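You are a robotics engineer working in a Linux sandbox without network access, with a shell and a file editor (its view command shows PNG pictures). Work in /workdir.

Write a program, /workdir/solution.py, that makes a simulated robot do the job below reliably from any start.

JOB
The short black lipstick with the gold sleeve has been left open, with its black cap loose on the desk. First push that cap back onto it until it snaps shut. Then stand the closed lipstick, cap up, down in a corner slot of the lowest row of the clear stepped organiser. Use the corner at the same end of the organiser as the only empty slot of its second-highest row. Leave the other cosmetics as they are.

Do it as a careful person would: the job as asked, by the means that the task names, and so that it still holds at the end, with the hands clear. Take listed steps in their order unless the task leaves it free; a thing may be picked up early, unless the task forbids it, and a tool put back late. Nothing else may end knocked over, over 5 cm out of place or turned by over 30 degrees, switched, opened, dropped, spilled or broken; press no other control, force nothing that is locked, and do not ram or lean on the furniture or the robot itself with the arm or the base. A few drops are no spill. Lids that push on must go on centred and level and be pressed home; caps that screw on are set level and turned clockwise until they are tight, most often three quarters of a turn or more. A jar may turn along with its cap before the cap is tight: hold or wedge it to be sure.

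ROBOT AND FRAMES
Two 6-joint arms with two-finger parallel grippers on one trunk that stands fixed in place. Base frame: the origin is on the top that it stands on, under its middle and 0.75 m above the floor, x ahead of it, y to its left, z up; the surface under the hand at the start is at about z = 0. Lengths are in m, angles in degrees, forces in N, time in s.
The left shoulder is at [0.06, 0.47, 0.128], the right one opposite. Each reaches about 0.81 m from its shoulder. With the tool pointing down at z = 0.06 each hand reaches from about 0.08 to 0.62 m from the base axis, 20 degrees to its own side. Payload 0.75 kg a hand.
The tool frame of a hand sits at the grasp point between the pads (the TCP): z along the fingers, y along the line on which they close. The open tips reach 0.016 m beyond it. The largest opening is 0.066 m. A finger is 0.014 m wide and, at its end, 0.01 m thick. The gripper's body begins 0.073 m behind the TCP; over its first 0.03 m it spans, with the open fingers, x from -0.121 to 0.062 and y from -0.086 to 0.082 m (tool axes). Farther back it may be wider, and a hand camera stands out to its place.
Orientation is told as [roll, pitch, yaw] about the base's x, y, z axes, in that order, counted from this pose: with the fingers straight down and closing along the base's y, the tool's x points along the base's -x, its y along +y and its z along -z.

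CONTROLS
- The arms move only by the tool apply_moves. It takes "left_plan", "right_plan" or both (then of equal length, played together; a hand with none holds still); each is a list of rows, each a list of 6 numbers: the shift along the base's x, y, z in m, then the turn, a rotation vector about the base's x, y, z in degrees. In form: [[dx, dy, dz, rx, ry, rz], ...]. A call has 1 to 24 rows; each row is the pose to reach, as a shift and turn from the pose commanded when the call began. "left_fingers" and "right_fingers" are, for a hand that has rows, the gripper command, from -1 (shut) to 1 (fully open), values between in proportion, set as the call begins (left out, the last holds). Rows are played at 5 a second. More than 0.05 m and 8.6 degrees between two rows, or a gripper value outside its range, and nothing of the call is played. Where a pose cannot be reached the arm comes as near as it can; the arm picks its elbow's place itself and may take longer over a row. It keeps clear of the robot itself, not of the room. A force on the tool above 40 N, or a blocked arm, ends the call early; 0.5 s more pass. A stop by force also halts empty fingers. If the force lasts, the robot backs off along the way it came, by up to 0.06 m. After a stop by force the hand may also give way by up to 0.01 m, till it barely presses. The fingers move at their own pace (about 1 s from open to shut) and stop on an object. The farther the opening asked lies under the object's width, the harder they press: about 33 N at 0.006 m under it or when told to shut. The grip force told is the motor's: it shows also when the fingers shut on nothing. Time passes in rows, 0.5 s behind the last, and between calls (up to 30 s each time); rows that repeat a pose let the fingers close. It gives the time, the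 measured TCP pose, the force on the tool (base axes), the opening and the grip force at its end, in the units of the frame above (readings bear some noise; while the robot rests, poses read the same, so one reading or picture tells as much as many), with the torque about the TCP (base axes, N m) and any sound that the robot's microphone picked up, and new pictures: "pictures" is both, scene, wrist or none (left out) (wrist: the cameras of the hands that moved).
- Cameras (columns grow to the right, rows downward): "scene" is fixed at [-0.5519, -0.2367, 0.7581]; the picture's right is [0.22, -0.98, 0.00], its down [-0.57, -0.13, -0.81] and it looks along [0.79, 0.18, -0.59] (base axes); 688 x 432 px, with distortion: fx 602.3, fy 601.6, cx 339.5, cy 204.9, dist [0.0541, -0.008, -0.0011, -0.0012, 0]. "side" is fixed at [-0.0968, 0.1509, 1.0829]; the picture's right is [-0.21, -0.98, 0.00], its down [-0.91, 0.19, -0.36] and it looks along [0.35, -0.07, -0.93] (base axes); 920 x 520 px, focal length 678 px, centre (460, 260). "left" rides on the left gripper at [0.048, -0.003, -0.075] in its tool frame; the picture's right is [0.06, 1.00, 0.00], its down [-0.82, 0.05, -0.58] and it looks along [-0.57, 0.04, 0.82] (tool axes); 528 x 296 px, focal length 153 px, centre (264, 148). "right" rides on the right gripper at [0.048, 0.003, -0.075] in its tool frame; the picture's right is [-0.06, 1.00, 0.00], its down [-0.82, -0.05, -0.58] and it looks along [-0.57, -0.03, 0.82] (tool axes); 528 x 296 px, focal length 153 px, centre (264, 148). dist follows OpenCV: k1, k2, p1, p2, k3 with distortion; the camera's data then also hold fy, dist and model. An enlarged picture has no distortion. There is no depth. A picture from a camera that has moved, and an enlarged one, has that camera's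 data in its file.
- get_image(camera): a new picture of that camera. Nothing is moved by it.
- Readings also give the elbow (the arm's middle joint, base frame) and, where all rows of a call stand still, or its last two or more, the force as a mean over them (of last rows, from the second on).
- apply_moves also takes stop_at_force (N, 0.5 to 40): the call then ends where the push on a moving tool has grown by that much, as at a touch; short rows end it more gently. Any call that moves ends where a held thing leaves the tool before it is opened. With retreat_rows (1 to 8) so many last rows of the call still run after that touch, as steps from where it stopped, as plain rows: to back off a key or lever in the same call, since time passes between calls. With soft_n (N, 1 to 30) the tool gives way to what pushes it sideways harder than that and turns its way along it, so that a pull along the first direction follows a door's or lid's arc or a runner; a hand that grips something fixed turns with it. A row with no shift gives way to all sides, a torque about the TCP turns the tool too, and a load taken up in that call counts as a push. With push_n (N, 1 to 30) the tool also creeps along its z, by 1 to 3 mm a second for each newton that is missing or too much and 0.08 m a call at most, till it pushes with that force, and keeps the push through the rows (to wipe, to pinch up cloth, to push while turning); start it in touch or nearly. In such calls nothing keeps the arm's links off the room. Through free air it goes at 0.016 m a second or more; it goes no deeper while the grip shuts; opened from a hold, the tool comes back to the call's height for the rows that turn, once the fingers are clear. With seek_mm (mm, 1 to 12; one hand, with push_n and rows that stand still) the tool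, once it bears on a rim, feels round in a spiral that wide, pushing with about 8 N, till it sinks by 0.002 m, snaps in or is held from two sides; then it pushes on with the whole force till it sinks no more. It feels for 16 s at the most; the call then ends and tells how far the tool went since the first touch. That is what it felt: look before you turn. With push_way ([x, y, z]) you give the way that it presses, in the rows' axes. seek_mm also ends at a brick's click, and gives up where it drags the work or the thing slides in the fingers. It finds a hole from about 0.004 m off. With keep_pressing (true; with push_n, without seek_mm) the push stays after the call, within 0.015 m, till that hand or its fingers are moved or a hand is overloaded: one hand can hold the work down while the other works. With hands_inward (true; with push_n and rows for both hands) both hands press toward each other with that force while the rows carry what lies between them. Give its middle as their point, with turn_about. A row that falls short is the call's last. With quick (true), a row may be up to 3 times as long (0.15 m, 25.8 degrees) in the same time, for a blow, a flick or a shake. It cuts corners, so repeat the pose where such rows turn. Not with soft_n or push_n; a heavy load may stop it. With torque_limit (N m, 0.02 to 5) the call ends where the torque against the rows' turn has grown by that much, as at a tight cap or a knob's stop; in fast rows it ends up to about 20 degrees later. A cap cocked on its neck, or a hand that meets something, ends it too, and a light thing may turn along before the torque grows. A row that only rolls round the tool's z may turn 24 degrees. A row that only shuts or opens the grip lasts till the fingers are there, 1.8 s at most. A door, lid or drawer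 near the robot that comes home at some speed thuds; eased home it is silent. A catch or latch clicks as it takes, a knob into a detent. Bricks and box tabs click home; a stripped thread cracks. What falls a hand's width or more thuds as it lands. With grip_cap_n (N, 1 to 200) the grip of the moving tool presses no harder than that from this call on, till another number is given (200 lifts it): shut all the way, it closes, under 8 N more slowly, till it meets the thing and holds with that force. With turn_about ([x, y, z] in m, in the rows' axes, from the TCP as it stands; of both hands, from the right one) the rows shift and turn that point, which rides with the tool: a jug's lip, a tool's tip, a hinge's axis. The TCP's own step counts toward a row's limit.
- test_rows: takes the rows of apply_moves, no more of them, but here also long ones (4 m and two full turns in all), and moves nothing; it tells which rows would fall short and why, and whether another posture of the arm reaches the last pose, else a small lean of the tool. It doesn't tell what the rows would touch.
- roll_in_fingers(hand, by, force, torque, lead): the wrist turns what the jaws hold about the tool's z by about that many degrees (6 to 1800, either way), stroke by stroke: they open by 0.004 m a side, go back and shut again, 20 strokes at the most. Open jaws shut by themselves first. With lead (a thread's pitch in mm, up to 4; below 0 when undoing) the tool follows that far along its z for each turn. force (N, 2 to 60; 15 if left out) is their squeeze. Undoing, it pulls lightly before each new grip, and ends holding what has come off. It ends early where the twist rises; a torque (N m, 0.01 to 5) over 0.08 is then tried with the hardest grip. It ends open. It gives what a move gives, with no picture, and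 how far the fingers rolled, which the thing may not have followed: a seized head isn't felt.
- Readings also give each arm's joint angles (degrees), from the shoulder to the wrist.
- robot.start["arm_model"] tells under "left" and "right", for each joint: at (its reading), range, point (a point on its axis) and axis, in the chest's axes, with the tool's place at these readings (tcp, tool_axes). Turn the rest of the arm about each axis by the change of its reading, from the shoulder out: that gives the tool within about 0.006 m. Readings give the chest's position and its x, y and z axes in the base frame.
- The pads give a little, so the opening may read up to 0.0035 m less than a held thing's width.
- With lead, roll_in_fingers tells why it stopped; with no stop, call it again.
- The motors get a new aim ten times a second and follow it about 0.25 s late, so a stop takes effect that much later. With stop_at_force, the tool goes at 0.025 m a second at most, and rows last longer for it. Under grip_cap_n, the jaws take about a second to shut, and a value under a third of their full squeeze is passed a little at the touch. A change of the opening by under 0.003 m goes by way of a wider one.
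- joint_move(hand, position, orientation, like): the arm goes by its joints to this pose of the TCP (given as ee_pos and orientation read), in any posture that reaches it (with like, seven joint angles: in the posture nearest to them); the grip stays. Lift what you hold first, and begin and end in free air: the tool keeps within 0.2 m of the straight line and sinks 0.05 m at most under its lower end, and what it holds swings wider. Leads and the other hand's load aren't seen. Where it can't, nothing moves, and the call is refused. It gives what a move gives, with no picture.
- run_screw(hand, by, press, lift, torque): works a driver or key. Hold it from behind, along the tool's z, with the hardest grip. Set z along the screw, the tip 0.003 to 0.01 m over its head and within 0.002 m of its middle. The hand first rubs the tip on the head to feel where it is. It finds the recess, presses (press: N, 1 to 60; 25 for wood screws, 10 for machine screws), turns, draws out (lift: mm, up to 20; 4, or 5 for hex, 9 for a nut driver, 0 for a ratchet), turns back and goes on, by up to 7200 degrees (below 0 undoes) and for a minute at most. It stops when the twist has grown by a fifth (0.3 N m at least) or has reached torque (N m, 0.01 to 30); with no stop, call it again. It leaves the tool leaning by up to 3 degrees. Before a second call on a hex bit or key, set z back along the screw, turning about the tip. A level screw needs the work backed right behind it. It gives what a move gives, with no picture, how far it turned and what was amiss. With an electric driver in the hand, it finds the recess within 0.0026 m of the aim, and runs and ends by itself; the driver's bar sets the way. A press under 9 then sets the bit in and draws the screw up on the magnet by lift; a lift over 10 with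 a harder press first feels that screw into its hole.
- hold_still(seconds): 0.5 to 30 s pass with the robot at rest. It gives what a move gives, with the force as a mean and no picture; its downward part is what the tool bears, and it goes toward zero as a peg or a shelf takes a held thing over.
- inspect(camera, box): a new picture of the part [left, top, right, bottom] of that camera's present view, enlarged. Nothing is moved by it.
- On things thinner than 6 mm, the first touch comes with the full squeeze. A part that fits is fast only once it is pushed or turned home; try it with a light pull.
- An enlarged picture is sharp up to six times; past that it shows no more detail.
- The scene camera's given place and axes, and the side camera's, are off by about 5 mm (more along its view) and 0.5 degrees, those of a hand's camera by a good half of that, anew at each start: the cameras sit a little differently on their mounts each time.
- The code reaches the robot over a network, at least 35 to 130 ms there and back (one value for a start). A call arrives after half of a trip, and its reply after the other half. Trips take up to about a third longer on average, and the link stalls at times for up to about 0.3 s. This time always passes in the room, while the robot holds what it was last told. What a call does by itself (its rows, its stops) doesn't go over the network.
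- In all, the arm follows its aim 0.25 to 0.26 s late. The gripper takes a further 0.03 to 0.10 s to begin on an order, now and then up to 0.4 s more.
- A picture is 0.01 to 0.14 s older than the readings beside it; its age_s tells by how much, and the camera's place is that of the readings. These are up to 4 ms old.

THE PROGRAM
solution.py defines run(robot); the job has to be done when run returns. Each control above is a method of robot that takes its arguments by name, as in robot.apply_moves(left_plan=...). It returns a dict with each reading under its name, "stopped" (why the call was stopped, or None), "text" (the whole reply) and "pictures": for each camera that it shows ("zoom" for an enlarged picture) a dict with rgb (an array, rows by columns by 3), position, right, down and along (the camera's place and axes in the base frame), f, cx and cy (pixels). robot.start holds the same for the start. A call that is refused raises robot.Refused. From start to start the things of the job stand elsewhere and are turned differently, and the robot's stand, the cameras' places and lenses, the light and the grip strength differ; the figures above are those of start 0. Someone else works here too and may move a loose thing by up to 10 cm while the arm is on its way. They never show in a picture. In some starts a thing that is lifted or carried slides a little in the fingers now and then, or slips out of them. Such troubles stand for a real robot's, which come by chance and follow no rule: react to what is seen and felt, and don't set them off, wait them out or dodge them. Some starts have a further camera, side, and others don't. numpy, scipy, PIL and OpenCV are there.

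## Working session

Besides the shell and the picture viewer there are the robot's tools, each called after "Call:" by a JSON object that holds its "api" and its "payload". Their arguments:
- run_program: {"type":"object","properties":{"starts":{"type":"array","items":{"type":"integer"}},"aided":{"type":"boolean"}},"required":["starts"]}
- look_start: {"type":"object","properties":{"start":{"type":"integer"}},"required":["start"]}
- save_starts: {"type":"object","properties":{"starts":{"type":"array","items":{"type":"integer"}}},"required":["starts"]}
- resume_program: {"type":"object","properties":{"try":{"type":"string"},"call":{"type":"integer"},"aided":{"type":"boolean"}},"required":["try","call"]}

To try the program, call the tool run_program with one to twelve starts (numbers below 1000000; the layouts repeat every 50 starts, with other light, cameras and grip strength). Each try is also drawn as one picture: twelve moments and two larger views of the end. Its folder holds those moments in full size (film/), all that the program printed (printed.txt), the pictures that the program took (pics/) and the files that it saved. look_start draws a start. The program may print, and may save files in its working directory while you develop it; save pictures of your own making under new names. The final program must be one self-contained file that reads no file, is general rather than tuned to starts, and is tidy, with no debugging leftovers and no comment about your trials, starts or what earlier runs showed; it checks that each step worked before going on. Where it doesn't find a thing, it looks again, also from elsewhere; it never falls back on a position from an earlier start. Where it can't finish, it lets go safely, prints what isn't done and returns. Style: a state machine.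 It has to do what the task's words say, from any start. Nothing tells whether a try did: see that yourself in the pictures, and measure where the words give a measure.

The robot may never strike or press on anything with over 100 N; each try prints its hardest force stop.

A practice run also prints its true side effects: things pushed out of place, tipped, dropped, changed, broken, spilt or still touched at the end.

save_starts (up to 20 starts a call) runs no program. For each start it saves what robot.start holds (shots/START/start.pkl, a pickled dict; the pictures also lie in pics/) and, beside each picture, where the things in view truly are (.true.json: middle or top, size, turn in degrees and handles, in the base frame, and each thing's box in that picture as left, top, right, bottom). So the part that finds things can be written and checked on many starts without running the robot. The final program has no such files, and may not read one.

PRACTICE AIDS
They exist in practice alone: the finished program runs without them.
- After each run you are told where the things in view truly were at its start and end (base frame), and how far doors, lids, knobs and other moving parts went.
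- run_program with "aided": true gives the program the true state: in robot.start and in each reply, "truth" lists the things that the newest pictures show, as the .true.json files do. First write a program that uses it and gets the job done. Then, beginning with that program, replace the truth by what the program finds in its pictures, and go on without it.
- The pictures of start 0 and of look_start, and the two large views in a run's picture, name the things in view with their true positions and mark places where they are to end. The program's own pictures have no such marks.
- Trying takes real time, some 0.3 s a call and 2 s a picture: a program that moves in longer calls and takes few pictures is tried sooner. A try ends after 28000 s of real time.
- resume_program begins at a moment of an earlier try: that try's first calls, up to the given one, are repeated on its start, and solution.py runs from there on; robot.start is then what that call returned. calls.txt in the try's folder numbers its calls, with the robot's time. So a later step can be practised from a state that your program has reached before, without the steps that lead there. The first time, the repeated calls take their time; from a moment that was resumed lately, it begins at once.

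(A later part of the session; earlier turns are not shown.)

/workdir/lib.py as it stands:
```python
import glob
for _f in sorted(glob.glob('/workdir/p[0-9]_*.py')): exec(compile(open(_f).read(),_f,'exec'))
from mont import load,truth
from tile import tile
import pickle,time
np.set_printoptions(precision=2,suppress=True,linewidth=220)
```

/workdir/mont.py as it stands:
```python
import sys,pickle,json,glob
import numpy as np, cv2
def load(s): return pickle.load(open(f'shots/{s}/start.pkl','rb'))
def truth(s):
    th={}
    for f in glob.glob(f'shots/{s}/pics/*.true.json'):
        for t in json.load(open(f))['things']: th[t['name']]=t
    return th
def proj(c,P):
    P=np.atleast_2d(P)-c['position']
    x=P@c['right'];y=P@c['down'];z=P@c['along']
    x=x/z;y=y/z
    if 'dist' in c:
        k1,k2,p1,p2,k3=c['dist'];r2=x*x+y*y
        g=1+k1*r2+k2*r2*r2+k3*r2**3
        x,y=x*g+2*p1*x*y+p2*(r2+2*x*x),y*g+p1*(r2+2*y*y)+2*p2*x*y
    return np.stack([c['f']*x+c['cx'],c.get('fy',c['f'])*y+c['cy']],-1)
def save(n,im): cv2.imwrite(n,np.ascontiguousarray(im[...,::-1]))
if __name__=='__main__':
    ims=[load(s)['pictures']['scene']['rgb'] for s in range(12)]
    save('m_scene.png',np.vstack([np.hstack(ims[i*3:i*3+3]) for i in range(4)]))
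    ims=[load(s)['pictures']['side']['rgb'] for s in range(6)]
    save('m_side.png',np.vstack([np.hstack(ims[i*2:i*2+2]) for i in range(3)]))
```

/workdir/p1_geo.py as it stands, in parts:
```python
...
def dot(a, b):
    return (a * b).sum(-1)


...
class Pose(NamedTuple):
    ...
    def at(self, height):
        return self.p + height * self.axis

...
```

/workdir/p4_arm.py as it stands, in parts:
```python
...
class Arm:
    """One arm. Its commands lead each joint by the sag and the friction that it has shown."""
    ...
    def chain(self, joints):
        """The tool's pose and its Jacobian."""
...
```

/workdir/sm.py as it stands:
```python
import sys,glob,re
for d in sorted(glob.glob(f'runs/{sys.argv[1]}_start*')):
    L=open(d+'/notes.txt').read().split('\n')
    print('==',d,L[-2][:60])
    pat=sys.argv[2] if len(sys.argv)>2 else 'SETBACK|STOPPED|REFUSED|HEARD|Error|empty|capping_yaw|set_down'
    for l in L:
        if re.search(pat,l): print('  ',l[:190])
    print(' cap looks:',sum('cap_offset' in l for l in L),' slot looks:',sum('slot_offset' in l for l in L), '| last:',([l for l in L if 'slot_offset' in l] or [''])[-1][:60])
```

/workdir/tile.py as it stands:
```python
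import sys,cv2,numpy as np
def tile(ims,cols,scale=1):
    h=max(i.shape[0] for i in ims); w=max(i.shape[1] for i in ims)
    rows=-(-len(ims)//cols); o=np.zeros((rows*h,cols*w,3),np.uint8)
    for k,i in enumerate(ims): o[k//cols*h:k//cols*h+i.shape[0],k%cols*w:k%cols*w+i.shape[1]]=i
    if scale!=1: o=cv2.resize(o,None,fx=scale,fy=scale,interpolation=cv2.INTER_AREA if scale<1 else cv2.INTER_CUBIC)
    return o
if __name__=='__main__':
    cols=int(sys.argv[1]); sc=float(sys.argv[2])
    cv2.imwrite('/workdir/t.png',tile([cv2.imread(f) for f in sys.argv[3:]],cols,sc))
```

```bash
cd /workdir; mkdir -p keep; cp p[0-9]_*.py keep/; python3 - <<'E'
import pickle,numpy as np
np.set_printoptions(precision=2,suppress=True,linewidth=220)
for s in (24,22):
    M=pickle.load(open(f'runs/021_start{s}/moves.pkl','rb')); print('start',s)
    for m in M:
        ch=np.diff(np.vstack([m['start'],m['path']]),axis=0); way=(np.sign(ch)*(np.abs(ch).sum(0)>np.radians(.08)))[-1]
        d=np.degrees(m['path'][-1]-m['start']); lead=np.degrees(m['sag']+m['fr']*way); short=np.degrees(m['path'][-1]-m['end'])
        print('%3d'%m['n'],'F' if m['free'] else 'c',' | '.join('%6.1f %5.2f %5.2f'%(d[j],short[j],(lead+short)[j]) for j in range(3)),' q',np.degrees(m['end'][1:3]).round(0))
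E
```

```text
start 24
  3 F   49.4  0.13  0.25 |   19.6 -0.26 -0.21 |  -14.4 -0.09 -0.67  q [ 2. 95.]
 21 F   30.8  0.14  0.34 |    5.0 -0.08 -0.19 |    6.6  0.03 -0.61  q [  7. 102.]
 24 F    1.4 -0.13  0.15 |    2.8 -0.05 -0.20 |    8.0  0.09  0.13  q [ 10. 110.]
 26 F   -0.1 -0.03 -0.07 |    3.3  0.13 -0.06 |    2.6 -0.08  0.01  q [ 13. 112.]
 29 c    0.0  0.01 -0.04 |   -7.1  0.02 -1.89 |   -7.4 -0.29 -0.91  q [  6. 105.]
 35 F    6.0  0.14  0.32 |  -41.1  1.02 -0.89 |   35.4 -0.03  0.01  q [-36. 141.]
 38 F   28.0 -0.20  0.07 |   15.5 -0.43  0.08 |    1.7  0.12  0.14  q [-20. 142.]
 40 F   -0.1  0.09  0.12 |    1.4  0.06  0.30 |    3.1 -0.02  0.07  q [-19. 145.]
 42 F   -1.3 -0.13 -0.19 |    2.1  0.02  0.30 |   -0.6 -0.21 -0.78  q [-17. 145.]
 44 F   -0.1 -0.02 -0.16 |    0.0  0.05 -0.57 |   -0.3 -0.11 -0.79  q [-17. 145.]
 46 F    0.1  0.00  0.16 |    1.0 -0.05  0.26 |   -0.3 -0.03 -0.77  q [-16. 144.]
 48 c   -2.3 -0.16 -0.31 |   -0.1  0.47 -1.07 |    0.1 -0.01  0.02  q [-17. 145.]
 50 c    1.8  0.13  0.28 |   -2.1  0.37 -1.16 |    1.9  0.17  0.20  q [-19. 146.]
 52 c   -5.6 -0.01 -0.16 |   -5.0  0.67 -0.87 |    1.7  0.11  0.14  q [-25. 148.]
 54 c   -6.7 -0.23 -0.38 |   -3.5  0.67 -0.86 |    1.2  0.30  0.33  q [-29. 149.]
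 56 c   -6.7  0.17  0.02 |   -1.7  0.69 -0.84 |    1.3  0.17  0.20  q [-31. 150.]
 58 c   -0.1  0.13 -0.01 |    1.5  0.08  0.36 |    1.4  0.09  0.12  q [-30. 151.]
 60 c    0.0  0.26  0.11 |   -5.4  0.26 -1.27 |   -6.4 -0.59 -1.35  q [-36. 146.]
 63 F  -51.2  0.11 -0.04 |   32.8 -0.51 -0.22 |  -31.6  0.14 -0.62  q [ -2. 114.]
 66 F   -5.2 -0.13 -0.21 |    5.1 -0.12 -0.14 |   -3.4 -0.20 -0.87  q [  3. 111.]
 69 F    0.2  0.12  0.27 |    0.4  0.08 -0.01 |   -0.5 -0.21 -1.00  q [  3. 111.]
 72 F    0.1  0.07  0.11 |    0.3  0.10  0.05 |   -0.3 -0.01 -0.92  q [  4. 110.]
 75 F    0.1 -0.06  0.18 |    0.1 -0.13 -0.13 |   -0.2  0.12 -0.80  q [  4. 110.]
 78 F   -0.0 -0.03  0.01 |   -0.2 -0.07 -1.97 |    0.2  0.09  0.07  q [  4. 110.]
 81 F    0.2 -0.04  0.15 |    2.3  0.06 -0.01 |   -0.4 -0.01 -0.84  q [  6. 110.]
 84 c    0.1  0.00  0.17 |    2.5  0.05  0.01 |   -0.6 -0.04 -0.88  q [  8. 109.]
 86 c   -0.1 -0.06 -0.20 |    0.2  0.10  0.05 |   -0.3 -0.12 -0.96  q [  9. 109.]
 88 c    0.2  0.02  0.19 |    1.6  0.05  0.01 |   -0.2  0.11 -0.73  q [ 10. 109.]
 90 c   -0.1  0.00  0.02 |    0.8  0.52  0.48 |   -0.3  0.08 -0.76  q [ 10. 108.]
 93 c    0.0  0.00  0.01 |   -3.5  0.13 -1.79 |   -4.6 -0.07 -0.91  q [  7. 104.]
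 96 F    0.0  0.04  0.05 |   -3.4  0.15 -1.77 |  -12.0  0.01 -0.83  q [ 3. 92.]
 97 F  -31.9 -0.04 -0.16 |  -24.5  0.57 -1.27 |   15.8  0.17  0.20  q [-22. 107.]
start 22
  6 F   52.3  0.02  0.14 |   10.8 -0.45 -0.40 |   10.9  0.38 -0.20  q [ 3. 95.]
 18 F   30.2 -0.11  0.03 |    4.3  0.35  0.13 |    6.2 -0.45 -0.80  q [  7. 102.]
 21 F   -0.5  0.02 -0.16 |    4.7  0.17  0.16 |    8.3 -0.13 -0.09  q [ 11. 110.]
 23 F    0.1  0.03  0.10 |    3.8  0.06  0.15 |    2.1 -0.15 -0.19  q [ 15. 112.]
 26 c   -0.0 -0.01 -0.16 |   -7.6 -0.70 -2.37 |   -6.7  0.32 -0.47  q [  8. 105.]
 32 F  -16.4 -0.06 -0.21 |  -40.1  0.92 -0.75 |   33.1 -0.13 -0.25  q [-33. 139.]
 35 F   20.9 -0.10 -0.04 |   15.3 -0.56  0.12 |    4.3  0.42  0.21  q [-17. 143.]
 37 F    0.0  0.20  0.07 |    0.9 -0.09  0.26 |    2.0  0.05  0.10  q [-16. 145.]
 39 F   -0.3  0.06 -0.11 |    1.8 -0.16  0.14 |   -0.3  0.08 -0.53  q [-14. 144.]
 41 c   -2.4  0.07 -0.07 |    0.0  0.13 -0.51 |   -0.1  0.03 -0.53  q [-14. 144.]
 43 c    1.4  0.07  0.15 |   -1.8  0.13 -1.36 |    1.8  0.19  0.28  q [-16. 146.]
 45 c   -6.1  0.04 -0.10 |   -4.3  0.40 -1.09 |    1.1  0.04  0.13  q [-21. 147.]
 47 c   -6.7  0.08 -0.07 |   -3.1  0.48 -1.01 |    0.8 -0.11 -0.02  q [-25. 147.]
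 49 c   -6.7 -0.04 -0.18 |   -1.1  0.51 -0.98 |    0.9  0.08  0.16  q [-26. 148.]
 51 c   -0.3 -0.01 -0.15 |    2.6  0.03  0.24 |    0.8 -0.06  0.03  q [-24. 149.]
 53 c   -0.0  0.20  0.06 |   -6.0  0.38 -1.12 |   -5.8 -0.62 -1.18  q [-30. 144.]
 56 F   -0.0 -0.10 -0.14 |   -2.1  0.49 -1.00 |   -3.5 -0.26 -0.82  q [-33. 141.]
 57 F  -26.2 -0.08 -0.28 |   37.7 -0.61 -0.10 |  -36.6  0.05 -0.67  q [  6. 104.]
 60 F    1.4  0.22  0.19 |   -1.1 -0.48 -2.04 |    6.1  0.34  0.30  q [  5. 110.]
 62 F    0.1  0.08  0.18 |    2.3  0.14 -0.01 |   -0.4 -0.21 -0.70  q [  7. 110.]
 64 c    0.1  0.03  0.18 |    2.4 -0.02 -0.09 |   -0.5 -0.08 -0.69  q [ 10. 109.]
 66 c    0.1  0.06  0.20 |    2.5  0.33  0.26 |   -0.7  0.06 -0.55  q [ 12. 109.]
 69 c   -0.0 -0.05 -0.03 |   -3.8 -0.21 -2.04 |   -4.3 -0.09 -0.70  q [  8. 105.]
 72 F   -0.0 -0.05 -0.16 |   -4.3 -0.10 -1.93 |  -13.1 -0.25 -0.86  q [ 4. 92.]
 73 F  -33.5 -0.03 -0.17 |  -25.3  0.40 -1.49 |   15.7  0.13  0.11  q [-22. 107.]
```

Call:
{"api": "run_program", "payload": {"starts": [1,2,4,5,7,8,10,11], "aided": true}}

```text
start 1: the program ran to its end; ended at 103 s after 71 calls; force stops 0; side effects: none; picture: runs/022_start1/film.png
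truly, at the start (base frame, m): black lipstick middle [0.027, -0.156, 0.014], turned -41.0 degrees; front row sixth slot top [0.35, -0.18, 0.003], turned -89.0 degrees; plastic sticker wallet middle [0.353, 0.474, 0.014], turned -72.0 degrees; canister lid middle [0.494, 0.618, 0.108], turned -30.0 degrees; purple exercise book middle [0.33, 0.442, 0.01], turned -85.0 degrees; colourful sticker magazine middle [0.351, 0.415, 0.006], turned -87.0 degrees; lower puzzle magazine middle [0.343, 0.419, 0.002], turned -87.0 degrees; white charger cord middle [0.498, 0.566, 0.039]; white charger plug middle [0.573, 0.494, 0.087], turned -131.0 degrees; lamp head middle [0.55, 0.62, 0.153], turned to -0.1 degrees (shut -15.0, open 50.0); yellow lamb figure middle [0.526, 0.424, 0.026], turned -55.0 degrees; mint pen cap middle [0.566, 0.321, 0.13], turned -59.0 degrees; red and white canister middle [0.494, 0.618, 0.056], turned -30.0 degrees; clear green box lid middle [0.592, 0.434, 0.073], turned to -0.0 degrees (shut 0.0, open 115.0); clear jar lid middle [0.584, 0.497, 0.055], turned -90.0 degrees; round hamster figure middle [0.546, 0.354, 0.048], turned -62.0 degrees
truly, at the end (base frame, m): black lipstick middle [0.349, -0.18, 0.017], turned -66.0 degrees; front row sixth slot top [0.35, -0.18, 0.003], turned -89.0 degrees; plastic sticker wallet middle [0.353, 0.474, 0.014], turned -72.0 degrees; canister lid middle [0.494, 0.618, 0.108], turned -30.0 degrees; purple exercise book middle [0.33, 0.442, 0.01], turned -85.0 degrees; colourful sticker magazine middle [0.351, 0.415, 0.006], turned -87.0 degrees; lower puzzle magazine middle [0.343, 0.419, 0.002], turned -87.0 degrees; white charger cord middle [0.498, 0.566, 0.039]; white charger plug middle [0.573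, 0.494, 0.087], turned -131.0 degrees; lamp head middle [0.55, 0.62, 0.153], turned to -0.1 degrees (shut -15.0, open 50.0); yellow lamb figure middle [0.526, 0.424, 0.026], turned -55.0 degrees; mint pen cap middle [0.566, 0.321, 0.13], turned -59.0 degrees; red and white canister middle [0.494, 0.618, 0.056], turned -30.0 degrees; clear green box lid middle [0.592, 0.434, 0.073], turned to -0.0 degrees (shut 0.0, open 115.0); clear jar lid middle [0.584, 0.497, 0.055], turned -90.0 degrees; round hamster figure middle [0.546, 0.354, 0.048], turned -62.0 degrees
truly, parts that move: lamp head turns from -15 (shut) to 50 (open) degrees: -0.1 at the start, -0.1 to -0.1 on the way, -0.1 at the end; clear green box lid turns from 0 (shut) to 115 (open) degrees: -0 at the start, -0 to -0 on the way, -0 at the end; black lipstick sleeve turns from 0 (shut) to 300 (open) degrees: -0 at the start, -0 to 0.5 on the way, 0.5 at the end; black lipstick bullet slides from 0 (shut) to 14 (open) mm: -0 at the start, -0 to -0 on the way, 0 at the end
Done: the lipstick is capped and stands in the corner slot.

start 2: the program ran to its end; ended at 116 s after 75 calls; force stops 0; side effects: none; picture: runs/022_start2/film.png
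truly, at the start (base frame, m): black lipstick middle [0.172, -0.183, 0.014], turned 92.0 degrees; front row sixth slot top [0.35, -0.18, 0.003], turned -89.0 degrees; square dusty pink lip gloss wand middle [0.401, -0.051, 0.079], turned -90.0 degrees; square mauve-pink lip gloss wand middle [0.401, -0.077, 0.078], turned -90.0 degrees; beige square lip gloss wand middle [0.427, -0.05, 0.103], turned -90.0 degrees; plum lip gloss wand middle [0.427, -0.072, 0.103], turned -90.0 degrees; black-capped rosewood lip gloss wand middle [0.401, -0.105, 0.078], turned -90.0 degrees; dark teal lip gloss wand middle [0.427, -0.097, 0.103], turned -90.0 degrees; lilac lip gloss wand middle [0.268, -0.033, 0.009], turned -6.0 degrees; black-capped terracotta lip gloss wand middle [0.402, -0.131, 0.078], turned -90.0 degrees; coral lip gloss wand middle [0.299, -0.044, 0.007], turned 4.0 degrees; square dusty pink lip gloss middle [0.401, -0.051, 0.054], turned -90.0 degrees; pink rosette lip gloss wand middle [0.427, -0.124, 0.102], turned -90.0 degrees; lilac lip gloss middle [0.266, -0.055, 0.008], turned -6.0 degrees; red and white lipstick middle [0.237, -0.031, 0.01], turned 174.0 degrees; beige square lip gloss middle [0.427, -0.05, 0.074], turned -90.0 degrees
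truly, at the end (base frame, m): black lipstick middle [0.349, -0.18, 0.017], turned 93.0 degrees; front row sixth slot top [0.35, -0.18, 0.003], turned -89.0 degrees; cream jar lid middle [0.298, -0.573, 0.05], turned -115.0 degrees; purple exercise book middle [0.33, 0.442, 0.01], turned -85.0 degrees; plastic sticker wallet middle [0.353, 0.474, 0.014], turned -72.0 degrees; colourful sticker magazine middle [0.351, 0.415, 0.006], turned -87.0 degrees; powder compact catch middle [0.378, -0.497, 0.01], slid to -0.0 (shut 0.0, open 0.002); powder compact lid middle [0.4, -0.516, 0.025], turned to 0.1 degrees (shut 0.0, open 100.0); lower puzzle magazine middle [0.343, 0.419, 0.002], turned -87.0 degrees; green mouse mat middle [0.412, -0.414, 0.001], turned -93.0 degrees; white cream jar middle [0.298, -0.573, 0.027], turned -115.0 degrees; pink piglet powder compact middle [0.4, -0.516, 0.008], turned -132.0 degrees; yellow lip gloss middle [0.328, -0.278, 0.011], turned -102.0 degrees; yellow lip gloss wand middle [0.349, -0.282, 0.011], turned -102.0 degrees; black sunglasses middle [0.548, -0.431, 0.094], turned -98.0 degrees; small wire sunglasses middle [0.528, -0.381, 0.065], turned -90.0 degrees
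truly, parts that move: powder compact lid turns from 0 (shut) to 100 (open) degrees: 0.1 at the start, 0.1 to 0.1 on the way, 0.1 at the end; powder compact catch slides from 0 (shut) to 2 (open) mm: -0 at the start, -0 to -0 on the way, -0 at the end; pale pink basket right handle turns from 0 (shut) to 104 (open) degrees: -0 at the start, -0 to -0 on the way, -0 at the end; black lipstick sleeve turns from 0 (shut) to 300 (open) degrees: -0 at the start, -0 to 0.9 on the way, 0.9 at the end; black lipstick bullet slides from 0 (shut) to 14 (open) mm: -0 at the start, -0 to -0 on the way, 0 at the end
Done: the lipstick is capped and stands in the corner slot.

start 4: the program ran to its end; ended at 98 s after 72 calls; force stops 0; side effects: none; picture: runs/022_start4/film.png
truly, at the start (base frame, m): black lipstick middle [0.132, -0.149, 0.014], turned 147.0 degrees; front row sixth slot top [0.35, -0.18, 0.003], turned -89.0 degrees; canister lid middle [0.494, 0.618, 0.108], turned -30.0 degrees; plastic sticker wallet middle [0.353, 0.474, 0.014], turned -72.0 degrees; lamp head middle [0.55, 0.62, 0.153], turned to -0.1 degrees (shut -15.0, open 50.0); purple exercise book middle [0.33, 0.442, 0.01], turned -85.0 degrees; white charger plug middle [0.573, 0.494, 0.087], turned -131.0 degrees; colourful sticker magazine middle [0.351, 0.415, 0.006], turned -87.0 degrees; white charger cord middle [0.498, 0.566, 0.039]; lower puzzle magazine middle [0.343, 0.419, 0.002], turned -87.0 degrees; yellow lamb figure middle [0.526, 0.424, 0.026], turned -55.0 degrees; yellow lip gloss middle [0.328, -0.278, 0.011], turned -102.0 degrees; red and white canister middle [0.494, 0.618, 0.056], turned -30.0 degrees; clear green box lid middle [0.592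, 0.434, 0.073], turned to -0.0 degrees (shut 0.0, open 115.0); yellow lip gloss wand middle [0.349, -0.282, 0.011], turned -102.0 degrees; green-capped pen cap middle [0.552, 0.292, 0.123], turned -59.0 degrees
truly, at the end (base frame, m): black lipstick middle [0.35, -0.179, 0.017], turned 136.0 degrees; front row sixth slot top [0.35, -0.18, 0.003], turned -89.0 degrees; canister lid middle [0.494, 0.618, 0.108], turned -30.0 degrees; plastic sticker wallet middle [0.353, 0.474, 0.014], turned -72.0 degrees; lamp head middle [0.55, 0.62, 0.153], turned to -0.1 degrees (shut -15.0, open 50.0); purple exercise book middle [0.33, 0.442, 0.01], turned -85.0 degrees; white charger plug middle [0.573, 0.494, 0.087], turned -131.0 degrees; colourful sticker magazine middle [0.351, 0.415, 0.006], turned -87.0 degrees; white charger cord middle [0.498, 0.566, 0.039]; lower puzzle magazine middle [0.343, 0.419, 0.002], turned -87.0 degrees; cream jar lid middle [0.298, -0.573, 0.05], turned -115.0 degrees; yellow lamb figure middle [0.526, 0.424, 0.026], turned -55.0 degrees; sweet tub lid middle [0.451, -0.58, 0.109], turned -128.0 degrees; red and white canister middle [0.494, 0.618, 0.056], turned -30.0 degrees; clear green box lid middle [0.592, 0.434, 0.073], turned to -0.0 degrees (shut 0.0, open 115.0); green-capped pen cap middle [0.552, 0.292, 0.123], turned -59.0 degrees
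truly, parts that move: lamp head turns from -15 (shut) to 50 (open) degrees: -0.1 at the start, -0.1 to -0.1 on the way, -0.1 at the end; clear green box lid turns from 0 (shut) to 115 (open) degrees: -0 at the start, -0 to -0 on the way, -0 at the end; black lipstick sleeve turns from 0 (shut) to 300 (open) degrees: -0 at the start, -0 to 0.1 on the way, -0 at the end; black lipstick bullet slides from 0 (shut) to 14 (open) mm: -0 at the start, -0 to -0 on the way, -0 at the end
Done: the lipstick is capped and stands in the corner slot.

start 5: the program ran to its end; ended at 113 s after 82 calls; force stops 0; side effects: none; picture: runs/022_start5/film.png
truly, at the start (base frame, m): black lipstick middle [0.13, -0.205, 0.014], turned -92.0 degrees; front row sixth slot top [0.35, -0.18, 0.003], turned -89.0 degrees; square dusty pink lip gloss wand middle [0.401, -0.051, 0.079], turned -90.0 degrees; beige square lip gloss wand middle [0.427, -0.05, 0.103], turned -90.0 degrees; square mauve-pink lip gloss wand middle [0.401, -0.076, 0.078], turned -90.0 degrees; plum lip gloss wand middle [0.427, -0.072, 0.103], turned -90.0 degrees; black-capped rosewood lip gloss wand middle [0.401, -0.105, 0.078], turned -90.0 degrees; dark teal lip gloss wand middle [0.427, -0.097, 0.103], turned -90.0 degrees; lilac lip gloss wand middle [0.268, -0.033, 0.009], turned -6.0 degrees; coral lip gloss wand middle [0.299, -0.044, 0.007], turned 4.0 degrees; square dusty pink lip gloss middle [0.401, -0.051, 0.054], turned -90.0 degrees; red and white lipstick middle [0.237, -0.031, 0.01], turned 174.0 degrees; beige square lip gloss middle [0.427, -0.05, 0.074], turned -90.0 degrees; lilac lip gloss middle [0.266, -0.055, 0.008], turned -6.0 degrees; black-capped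 terracotta lip gloss wand middle [0.402, -0.131, 0.078], turned -90.0 degrees; square mauve-pink lip gloss middle [0.401, -0.076, 0.054], turned -90.0 degrees
truly, at the end (base frame, m): black lipstick middle [0.35, -0.178, 0.017], turned -106.0 degrees; front row sixth slot top [0.351, -0.179, 0.003], turned -89.0 degrees; cream jar lid middle [0.298, -0.573, 0.05], turned -115.0 degrees; purple exercise book middle [0.33, 0.442, 0.01], turned -85.0 degrees; sweet tub lid middle [0.451, -0.58, 0.109], turned -128.0 degrees; plastic sticker wallet middle [0.353, 0.475, 0.014], turned -72.0 degrees; colourful sticker magazine middle [0.351, 0.415, 0.006], turned -87.0 degrees; powder compact catch middle [0.378, -0.496, 0.01], slid to -0.0 (shut 0.0, open 0.002); lower puzzle magazine middle [0.343, 0.419, 0.002], turned -87.0 degrees; powder compact lid middle [0.4, -0.516, 0.025], turned to 0.1 degrees (shut 0.0, open 100.0); white cream jar middle [0.298, -0.573, 0.027], turned -115.0 degrees; green mouse mat middle [0.412, -0.413, 0.001], turned -93.0 degrees; pink piglet powder compact middle [0.4, -0.516, 0.008], turned -132.0 degrees; yellow lip gloss middle [0.328, -0.278, 0.011], turned -102.0 degrees; yellow lip gloss wand middle [0.349, -0.282, 0.011], turned -102.0 degrees; black sunglasses middle [0.548, -0.431, 0.094], turned -98.0 degrees
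truly, parts that move: powder compact lid turns from 0 (shut) to 100 (open) degrees: 0.1 at the start, 0.1 to 0.1 on the way, 0.1 at the end; powder compact catch slides from 0 (shut) to 2 (open) mm: -0 at the start, -0 to -0 on the way, -0 at the end; black lipstick sleeve turns from 0 (shut) to 300 (open) degrees: -0 at the start, -0 to 0.1 on the way, -0 at the end; black lipstick bullet slides from 0 (shut) to 14 (open) mm: -0 at the start, -0 to -0 on the way, -0 at the end
Done: the lipstick is capped and stands in the corner slot.

start 7: the program ran to its end; ended at 121 s after 96 calls; force stops 0; side effects: none; picture: runs/022_start7/film.png
truly, at the start (base frame, m): black lipstick middle [0.053, -0.278, 0.014], turned 37.0 degrees; front row sixth slot top [0.3, -0.18, 0.003], turned -89.0 degrees; white charger plug middle [0.523, 0.494, 0.087], turned -131.0 degrees; canister lid middle [0.444, 0.618, 0.108], turned -30.0 degrees; lamp head middle [0.5, 0.62, 0.153], turned to -0.1 degrees (shut -15.0, open 50.0); white charger cord middle [0.448, 0.566, 0.039]; clear green box lid middle [0.542, 0.434, 0.073], turned to -0.0 degrees (shut 0.0, open 115.0); yellow lamb figure middle [0.476, 0.424, 0.026], turned -55.0 degrees; clear jar lid middle [0.534, 0.497, 0.055], turned -90.0 degrees; plastic sticker wallet middle [0.303, 0.474, 0.014], turned -72.0 degrees; round hamster figure middle [0.496, 0.354, 0.048], turned -62.0 degrees; red and white canister middle [0.444, 0.618, 0.056], turned -30.0 degrees; colourful sticker magazine middle [0.301, 0.415, 0.006], turned -87.0 degrees; purple exercise book middle [0.28, 0.442, 0.01], turned -85.0 degrees; clear plastic jar middle [0.534, 0.497, 0.029], turned -90.0 degrees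; lower puzzle magazine middle [0.293, 0.419, 0.002], turned -87.0 degrees
truly, at the end (base frame, m): black lipstick middle [0.3, -0.181, 0.017], turned 18.0 degrees; front row sixth slot top [0.3, -0.18, 0.003], turned -89.0 degrees; white charger plug middle [0.523, 0.494, 0.087], turned -131.0 degrees; canister lid middle [0.444, 0.618, 0.108], turned -30.0 degrees; lamp head middle [0.5, 0.62, 0.153], turned to -0.1 degrees (shut -15.0, open 50.0); white charger cord middle [0.448, 0.566, 0.039]; clear green box lid middle [0.542, 0.434, 0.073], turned to -0.0 degrees (shut 0.0, open 115.0); yellow lamb figure middle [0.476, 0.424, 0.026], turned -55.0 degrees; clear jar lid middle [0.534, 0.497, 0.055], turned -90.0 degrees; plastic sticker wallet middle [0.303, 0.474, 0.014], turned -72.0 degrees; round hamster figure middle [0.496, 0.354, 0.048], turned -62.0 degrees; red and white canister middle [0.444, 0.618, 0.056], turned -30.0 degrees; colourful sticker magazine middle [0.301, 0.415, 0.006], turned -87.0 degrees; purple exercise book middle [0.28, 0.442, 0.01], turned -85.0 degrees; clear plastic jar middle [0.534, 0.497, 0.029], turned -90.0 degrees; lower puzzle magazine middle [0.293, 0.419, 0.002], turned -87.0 degrees
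truly, parts that move: lamp head turns from -15 (shut) to 50 (open) degrees: -0.1 at the start, -0.1 to -0.1 on the way, -0.1 at the end; clear green box lid turns from 0 (shut) to 115 (open) degrees: -0 at the start, -0 to -0 on the way, -0 at the end; black lipstick sleeve turns from 0 (shut) to 300 (open) degrees: -0 at the start, -0 to -0 on the way, -0 at the end; black lipstick bullet slides from 0 (shut) to 14 (open) mm: -0 at the start, -0 to -0 on the way, -0 at the end
Done: the lipstick is capped and stands in the corner slot.

start 8: the program ran to its end; ended at 101 s after 75 calls; force stops 0; side effects: none; picture: runs/022_start8/film.png
truly, at the start (base frame, m): black lipstick middle [0.08, -0.149, 0.014], turned -67.0 degrees; front row sixth slot top [0.35, -0.23, 0.003], turned -89.0 degrees; canister lid middle [0.494, 0.568, 0.108], turned -30.0 degrees; lamp head middle [0.55, 0.57, 0.153], turned to -0.1 degrees (shut -15.0, open 50.0); white charger cord middle [0.498, 0.517, 0.039]; plastic sticker wallet middle [0.353, 0.425, 0.014], turned -72.0 degrees; red and white canister middle [0.494, 0.568, 0.056], turned -30.0 degrees; purple exercise book middle [0.33, 0.392, 0.01], turned -85.0 degrees; white charger plug middle [0.572, 0.444, 0.087], turned -131.0 degrees; colourful sticker magazine middle [0.351, 0.365, 0.006], turned -87.0 degrees; lamp button middle [0.549, 0.528, 0.041], slid to -0.0 (shut 0.0, open 0.002); lower puzzle magazine middle [0.343, 0.369, 0.002], turned -87.0 degrees; lamp neck middle [0.575, 0.589, 0.101], turned to -0.0 degrees (shut -25.0, open 40.0); clear jar lid middle [0.584, 0.447, 0.055], turned -90.0 degrees; yellow lamb figure middle [0.526, 0.374, 0.026], turned -55.0 degrees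; clear green box lid middle [0.592, 0.384, 0.073], turned to -0.0 degrees (shut 0.0, open 115.0)
truly, at the end (base frame, m): black lipstick middle [0.351, -0.229, 0.017], turned -79.0 degrees; front row sixth slot top [0.352, -0.23, 0.003], turned -89.0 degrees; canister lid middle [0.494, 0.568, 0.108], turned -30.0 degrees; lamp head middle [0.55, 0.57, 0.153], turned to -0.1 degrees (shut -15.0, open 50.0); white charger cord middle [0.498, 0.517, 0.039]; plastic sticker wallet middle [0.353, 0.425, 0.014], turned -72.0 degrees; red and white canister middle [0.494, 0.568, 0.056], turned -30.0 degrees; purple exercise book middle [0.33, 0.392, 0.01], turned -85.0 degrees; white charger plug middle [0.572, 0.444, 0.087], turned -131.0 degrees; colourful sticker magazine middle [0.351, 0.365, 0.006], turned -87.0 degrees; lamp button middle [0.549, 0.528, 0.041], slid to -0.0 (shut 0.0, open 0.002); lower puzzle magazine middle [0.343, 0.369, 0.002], turned -87.0 degrees; lamp neck middle [0.575, 0.589, 0.101], turned to -0.0 degrees (shut -25.0, open 40.0); clear jar lid middle [0.584, 0.447, 0.055], turned -90.0 degrees; yellow lamb figure middle [0.526, 0.374, 0.026], turned -55.0 degrees; clear green box lid middle [0.592, 0.384, 0.073], turned to -0.0 degrees (shut 0.0, open 115.0)
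truly, parts that move: lamp head turns from -15 (shut) to 50 (open) degrees: -0.1 at the start, -0.1 to -0.1 on the way, -0.1 at the end; lamp button slides from 0 (shut) to 2 (open) mm: -0 at the start, -0 to -0 on the way, -0 at the end; lamp neck turns from -25 (shut) to 40 (open) degrees: -0 at the start, -0 to -0 on the way, -0 at the end; clear green box lid turns from 0 (shut) to 115 (open) degrees: -0 at the start, -0 to -0 on the way, -0 at the end; black lipstick sleeve turns from 0 (shut) to 300 (open) degrees: -0 at the start, -0 to 0.6 on the way, 0.3 at the end; black lipstick bullet slides from 0 (shut) to 14 (open) mm: -0 at the start, -0 to -0 on the way, 0 at the end
Done: the lipstick is capped and stands in the corner slot.

start 10: the program ran to its end; ended at 102 s after 75 calls; force stops 0; side effects: none; picture: runs/022_start10/film.png
truly, at the start (base frame, m): black lipstick middle [0.113, -0.231, 0.014], turned -117.0 degrees; front row sixth slot top [0.35, -0.23, 0.003], turned -89.0 degrees; canister lid middle [0.494, 0.568, 0.108], turned -30.0 degrees; lamp head middle [0.55, 0.57, 0.153], turned to -0.1 degrees (shut -15.0, open 50.0); white charger cord middle [0.498, 0.516, 0.039]; plastic sticker wallet middle [0.353, 0.424, 0.014], turned -72.0 degrees; red and white canister middle [0.494, 0.568, 0.056], turned -30.0 degrees; purple exercise book middle [0.33, 0.392, 0.01], turned -85.0 degrees; white charger plug middle [0.573, 0.444, 0.087], turned -131.0 degrees; colourful sticker magazine middle [0.351, 0.365, 0.006], turned -87.0 degrees; lower puzzle magazine middle [0.343, 0.369, 0.002], turned -87.0 degrees; lamp neck middle [0.575, 0.589, 0.101], turned to -0.0 degrees (shut -25.0, open 40.0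); clear jar lid middle [0.584, 0.447, 0.055], turned -90.0 degrees; yellow lamb figure middle [0.526, 0.374, 0.026], turned -55.0 degrees; clear green box lid middle [0.592, 0.384, 0.073], turned to -0.0 degrees (shut 0.0, open 115.0); burger desk lamp middle [0.567, 0.54, 0.021], turned -90.0 degrees
truly, at the end (base frame, m): black lipstick middle [0.349, -0.229, 0.017], turned -127.0 degrees; front row sixth slot top [0.35, -0.23, 0.003], turned -89.0 degrees; canister lid middle [0.494, 0.568, 0.108], turned -30.0 degrees; lamp head middle [0.55, 0.57, 0.153], turned to -0.1 degrees (shut -15.0, open 50.0); white charger cord middle [0.498, 0.516, 0.039]; plastic sticker wallet middle [0.353, 0.424, 0.014], turned -72.0 degrees; red and white canister middle [0.494, 0.568, 0.056], turned -30.0 degrees; purple exercise book middle [0.33, 0.392, 0.01], turned -85.0 degrees; white charger plug middle [0.573, 0.444, 0.087], turned -131.0 degrees; colourful sticker magazine middle [0.351, 0.365, 0.006], turned -87.0 degrees; lower puzzle magazine middle [0.343, 0.369, 0.002], turned -87.0 degrees; lamp neck middle [0.575, 0.589, 0.101], turned to -0.0 degrees (shut -25.0, open 40.0); clear jar lid middle [0.584, 0.447, 0.055], turned -90.0 degrees; yellow lamb figure middle [0.526, 0.374, 0.026], turned -55.0 degrees; clear green box lid middle [0.592, 0.384, 0.073], turned to -0.0 degrees (shut 0.0, open 115.0); burger desk lamp middle [0.567, 0.54, 0.021], turned -90.0 degrees
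truly, parts that move: lamp head turns from -15 (shut) to 50 (open) degrees: -0.1 at the start, -0.1 to -0.1 on the way, -0.1 at the end; lamp neck turns from -25 (shut) to 40 (open) degrees: -0 at the start, -0 to -0 on the way, -0 at the end; clear green box lid turns from 0 (shut) to 115 (open) degrees: -0 at the start, -0 to -0 on the way, -0 at the end; black lipstick sleeve turns from 0 (shut) to 300 (open) degrees: -0 at the start, -0 to -0 on the way, -0 at the end; black lipstick bullet slides from 0 (shut) to 14 (open) mm: -0 at the start, -0 to -0 on the way, -0 at the end
Done: the lipstick is capped and stands in the corner slot.

start 11: the program ran to its end; ended at 97 s after 69 calls; force stops 0; side effects: none; picture: runs/022_start11/film.png
truly, at the start (base frame, m): black lipstick middle [0.029, -0.165, 0.014], turned -115.0 degrees; front row sixth slot top [0.35, -0.18, 0.003], turned -89.0 degrees; canister lid middle [0.494, 0.618, 0.108], turned -30.0 degrees; plastic sticker wallet middle [0.353, 0.474, 0.014], turned -72.0 degrees; purple exercise book middle [0.33, 0.442, 0.01], turned -85.0 degrees; lamp head middle [0.55, 0.62, 0.153], turned to -0.1 degrees (shut -15.0, open 50.0); colourful sticker magazine middle [0.351, 0.415, 0.006], turned -87.0 degrees; white charger cord middle [0.498, 0.566, 0.039]; white charger plug middle [0.573, 0.494, 0.087], turned -131.0 degrees; lower puzzle magazine middle [0.343, 0.419, 0.002], turned -87.0 degrees; cream jar lid middle [0.298, -0.573, 0.05], turned -115.0 degrees; yellow lamb figure middle [0.526, 0.424, 0.026], turned -55.0 degrees; mint pen cap middle [0.566, 0.321, 0.13], turned -59.0 degrees; powder compact catch middle [0.378, -0.497, 0.01], slid to -0.0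 (shut 0.0, open 0.002); red and white canister middle [0.494, 0.618, 0.056], turned -30.0 degrees; clear green box lid middle [0.592, 0.434, 0.073], turned to -0.0 degrees (shut 0.0, open 115.0)
truly, at the end (base frame, m): black lipstick middle [0.35, -0.179, 0.017], turned -139.0 degrees; front row sixth slot top [0.35, -0.18, 0.003], turned -89.0 degrees; canister lid middle [0.494, 0.618, 0.108], turned -30.0 degrees; plastic sticker wallet middle [0.353, 0.474, 0.014], turned -72.0 degrees; purple exercise book middle [0.33, 0.442, 0.01], turned -85.0 degrees; colourful sticker magazine middle [0.351, 0.415, 0.006], turned -87.0 degrees; lamp head middle [0.55, 0.62, 0.153], turned to -0.1 degrees (shut -15.0, open 50.0); white charger cord middle [0.498, 0.566, 0.039]; white charger plug middle [0.573, 0.494, 0.087], turned -131.0 degrees; lower puzzle magazine middle [0.343, 0.419, 0.002], turned -87.0 degrees; yellow lamb figure middle [0.526, 0.424, 0.026], turned -55.0 degrees; mint pen cap middle [0.566, 0.321, 0.13], turned -59.0 degrees; red and white canister middle [0.494, 0.618, 0.056], turned -30.0 degrees; clear green box lid middle [0.592, 0.434, 0.073], turned to -0.0 degrees (shut 0.0, open 115.0); clear jar lid middle [0.584, 0.497, 0.055], turned -90.0 degrees; cream jar lid middle [0.298, -0.573, 0.05], turned -115.0 degrees
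truly, parts that move: lamp head turns from -15 (shut) to 50 (open) degrees: -0.1 at the start, -0.1 to -0.1 on the way, -0.1 at the end; powder compact catch slides from 0 (shut) to 2 (open) mm: -0 at the start, -0 to -0 on the way, -0 at the end; clear green box lid turns from 0 (shut) to 115 (open) degrees: -0 at the start, -0 to -0 on the way, -0 at the end; black lipstick sleeve turns from 0 (shut) to 300 (open) degrees: -0 at the start, -0 to 3.7 on the way, 3.7 at the end; black lipstick bullet slides from 0 (shut) to 14 (open) mm: -0 at the start, -0 to 0.2 on the way, 0.2 at the end
Done: the lipstick is capped and stands in the corner slot.
```

```bash
cd /workdir; python3 sm.py 022 'SETBACK|STOPPED|REFUSED|HEARD|Error|set_down' | cut -c1-170 | uniq -f 2
```

```text
== runs/022_start1 #71 t=103 let_go -> None 
   #47 t=64 HEARD snap
 cap looks: 8  slot looks: 5 | last: #65 t=89 slot_offset -> [-0.7  0.5  0.2] slot P[ 341.2 -179.
== runs/022_start10 #75 t=102 let_go -> None 
   #50 t=64 HEARD snap
 cap looks: 8  slot looks: 5 | last: #69 t=88 slot_offset -> [-0.3  0.6  0.5] slot P[ 338.4 -227.
== runs/022_start11 #69 t=97 let_go -> None 
   #45 t=59 HEARD snap
 cap looks: 7  slot looks: 5 | last: #63 t=83 slot_offset -> [0.7 1.  0.7] slot P[ 351.4 -172.9  
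== runs/022_start2 #75 t=116 let_go -> None 
   #52 t=79 HEARD snap
 cap looks: 7  slot looks: 4 | last: #69 t=101 slot_offset -> [-0.3  0.3  1. ] slot P[ 349.6 -177
== runs/022_start4 #72 t=98 let_go -> None 
   #48 t=60 HEARD snap
 cap looks: 9  slot looks: 4 | last: #66 t=84 slot_offset -> [-0.1  0.8  1.2] slot P[ 348.4 -182.
== runs/022_start5 #82 t=113 let_go -> None 
   #53 t=73 HEARD snap
 cap looks: 9  slot looks: 6 | last: #76 t=99 slot_offset -> [ 1.   1.3 -0.1] slot P[ 345.4 -177.
== runs/022_start7 #96 t=121 let_go -> None 
   #68 t=83 HEARD snap
 cap looks: 7  slot looks: 6 | last: #90 t=106 slot_offset -> [-0.1 -0.5  0.3] slot P[ 303.  -183
== runs/022_start8 #75 t=101 let_go -> None 
   #51 t=65 HEARD snap
 cap looks: 10  slot looks: 5 | last: #69 t=87 slot_offset -> [-0.2  0.8  0.7] slot P[ 352.2 -222.
```

```bash
cd /workdir; cat > sl.py <<'E'
import sys,glob,re,numpy as np
for d in sorted(sum([glob.glob(f'runs/{a}_start*') for a in sys.argv[1:]],[])):
    out=[]
    for l in open(d+'/notes.txt'):
        m=re.match(r'#(\d+) t=(\d+) (grip|measure_load).*held P\[(.*?)\] ax\[(.*?)\]',l)
        if m:
            p=np.array(m[4].split(),float); a=np.array(m[5].split(),float); r=np.radians(a[0]); 
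            out.append(('G' if m[3]=='grip' else '')+'%.0f/%.0f'%(p[2]*np.cos(r)-p[0]*r,-a[0]))
    print(d[5:].ljust(12),' '.join(out))
E
python3 sl.py 019 021 022
cat > fr.py <<'E'
from lib import *
import types
d=load(0); arm=Arm(types.SimpleNamespace(start=d),'right')
R=[]
for k,f in enumerate(sorted(glob.glob('runs/02[1-9]_start*/moves.pkl'))):
    for m in pickle.load(open(f,'rb')):
        if not m['free']: continue
        ch=np.diff(np.vstack([m['start'],m['path']]),axis=0); way=(np.sign(ch)*(np.abs(ch).sum(0)>np.radians(.08)))[-1]
        dd=np.degrees(m['path'][-1]-m['start']); need=np.degrees(m['sag']+m['fr']*way+m['path'][-1]-m['end'])
        tool,J=arm.chain(m['end']); wrist=tool.at(-.15); Jw=J[:3]+np.cross(J[3:].T,wrist-tool.p).T
        R.append((k,dd,way,need,Jw[2],m['end']))
K=np.array([r[0] for r in R]); D,W,N,T,Q=(np.array([r[i] for r in R]) for i in range(1,6))
for j in range(6):
    ok=(np.abs(D[:,j])>.5)&(W[:,j]==np.sign(D[:,j])); t=T[ok,j]; w=W[ok,j]; n=N[ok,j]; k=K[ok]
    for nm,X in (('const',np.c_[t*0+1,w]),('tau',np.c_[t*0+1,w,t,np.abs(t)*w]),('prop',np.c_[t,w,np.abs(t)*w])):
        c=np.linalg.lstsq(X,n,rcond=None)[0]; r=n-X@c
        per=np.array([np.linalg.lstsq(np.c_[t*0+1,w][k==i],r[k==i],rcond=None)[0] for i in np.unique(k)])
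        r2=r-dot(per[np.searchsorted(np.unique(k),k)],np.c_[t*0+1,w])
        print(j,nm,ok.sum(),c,'rms %.3f'%r.std(),'per-start sd',per.std(0),'rest %.3f'%r2.std(),'t range',np.array([t.min(),t.max()]))
E
python3 fr.py
```

```text
019_start16  G33/15 33/14 33/15 61/15 61/15 61/15
019_start23  
019_start24  G33/14 33/14 33/14 61/13 60/13 61/14 60/13 60/13 60/13 60/13 60/13 60/13 60/13 60/13 60/13
019_start3   G50/15 50/15 50/15
019_start35  G33/15 32/14 33/14 62/15 62/15 62/16
019_start38  G32/14 32/14 32/14 61/15 61/15 61/15
021_start22  G33/14 33/14 34/14 62/15 62/15
021_start23  G25/15 26/15 26/16 G33/15 32/14 32/14 60/15 61/15 61/15 61/15
021_start24  G34/15 33/14 33/14 61/15 61/15 61/16 61/16 61/16 61/15 61/16 61/16
021_start3   G32/15 33/15 32/14 61/14 61/14 62/15 62/15 62/15
022_start1   G34/14 34/14 34/14 62/15 62/15 63/17
022_start10  G33/14 32/14 32/14 59/14 60/15 60/15
022_start11  G34/15 33/14 33/14 62/15 62/15 62/15
022_start2   G33/14 33/14 33/14 61/15 61/15 61/15 62/16
022_start4   G33/14 33/14 33/13 61/15 61/15 61/15 62/16
022_start5   G33/15 33/15 33/14 61/16 61/16 61/16 61/16 61/16 61/16
022_start7   G34/15 36/18 34/15 62/15 62/15 63/16 63/16 63/16 63/16
022_start8   G33/15 32/14 32/14 61/15 61/15 61/16 61/16
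0 const 101 [-0.01  0.15] rms 0.109 per-start sd [0.04 0.04] rest 0.096 t range [0. 0.]
0 tau 101 [-0.01  0.15  0.    0.  ] rms 0.109 per-start sd [0.04 0.04] rest 0.096 t range [0. 0.]
0 prop 101 [0.   0.14 0.  ] rms 0.109 per-start sd [0.04 0.04] rest 0.096 t range [0. 0.]
1 const 168 [-0.82  0.78] rms 0.278 per-start sd [0.14 0.13] rest 0.232 t range [-0.44 -0.15]
1 tau 168 [0.2  0.26 3.28 1.85] rms 0.156 per-start sd [0.05 0.09] rest 0.133 t range [-0.44 -0.15]
1 prop 168 [2.7  0.29 1.72] rms 0.161 per-start sd [0.06 0.09] rest 0.135 t range [-0.44 -0.15]
2 const 138 [-0.35  0.43] rms 0.156 per-start sd [0.05 0.05] rest 0.141 t range [-0.31 -0.2 ]
2 tau 138 [-0.23  0.48  0.48 -0.2 ] rms 0.156 per-start sd [0.05 0.04] rest 0.140 t range [-0.31 -0.2 ]
2 prop 138 [1.28 0.35 0.27] rms 0.157 per-start sd [0.05 0.04] rest 0.141 t range [-0.31 -0.2 ]
3 const 129 [-0.09  0.13] rms 0.125 per-start sd [0.04 0.03] rest 0.116 t range [-0.02  0.01]
3 tau 129 [ 0.02  0.07 10.75  1.79] rms 0.109 per-start sd [0.04 0.04] rest 0.095 t range [-0.02  0.01]
3 prop 129 [9.64 0.08 1.24] rms 0.109 per-start sd [0.04 0.04] rest 0.096 t range [-0.02  0.01]
4 const 124 [0.   0.22] rms 0.165 per-start sd [0.04 0.06] rest 0.150 t range [-0.01  0.02]
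4 tau 124 [-0.02  0.23  6.39 -3.37] rms 0.155 per-start sd [0.05 0.06] rest 0.140 t range [-0.01  0.02]
4 prop 124 [ 5.6   0.23 -2.73] rms 0.156 per-start sd [0.05 0.06] rest 0.140 t range [-0.01  0.02]
5 const 142 [0.   0.14] rms 0.166 per-start sd [0.06 0.04] rest 0.151 t range [-0. -0.]
5 tau 142 [    -0.05      0.21 -11874.57 -13225.54] rms 0.160 per-start sd [0.06 0.04] rest 0.146 t range [-0. -0.]
5 prop 142 [ -5027.71      0.21 -12532.51] rms 0.162 per-start sd [0.06 0.04] rest 0.147 t range [-0. -0.]
```

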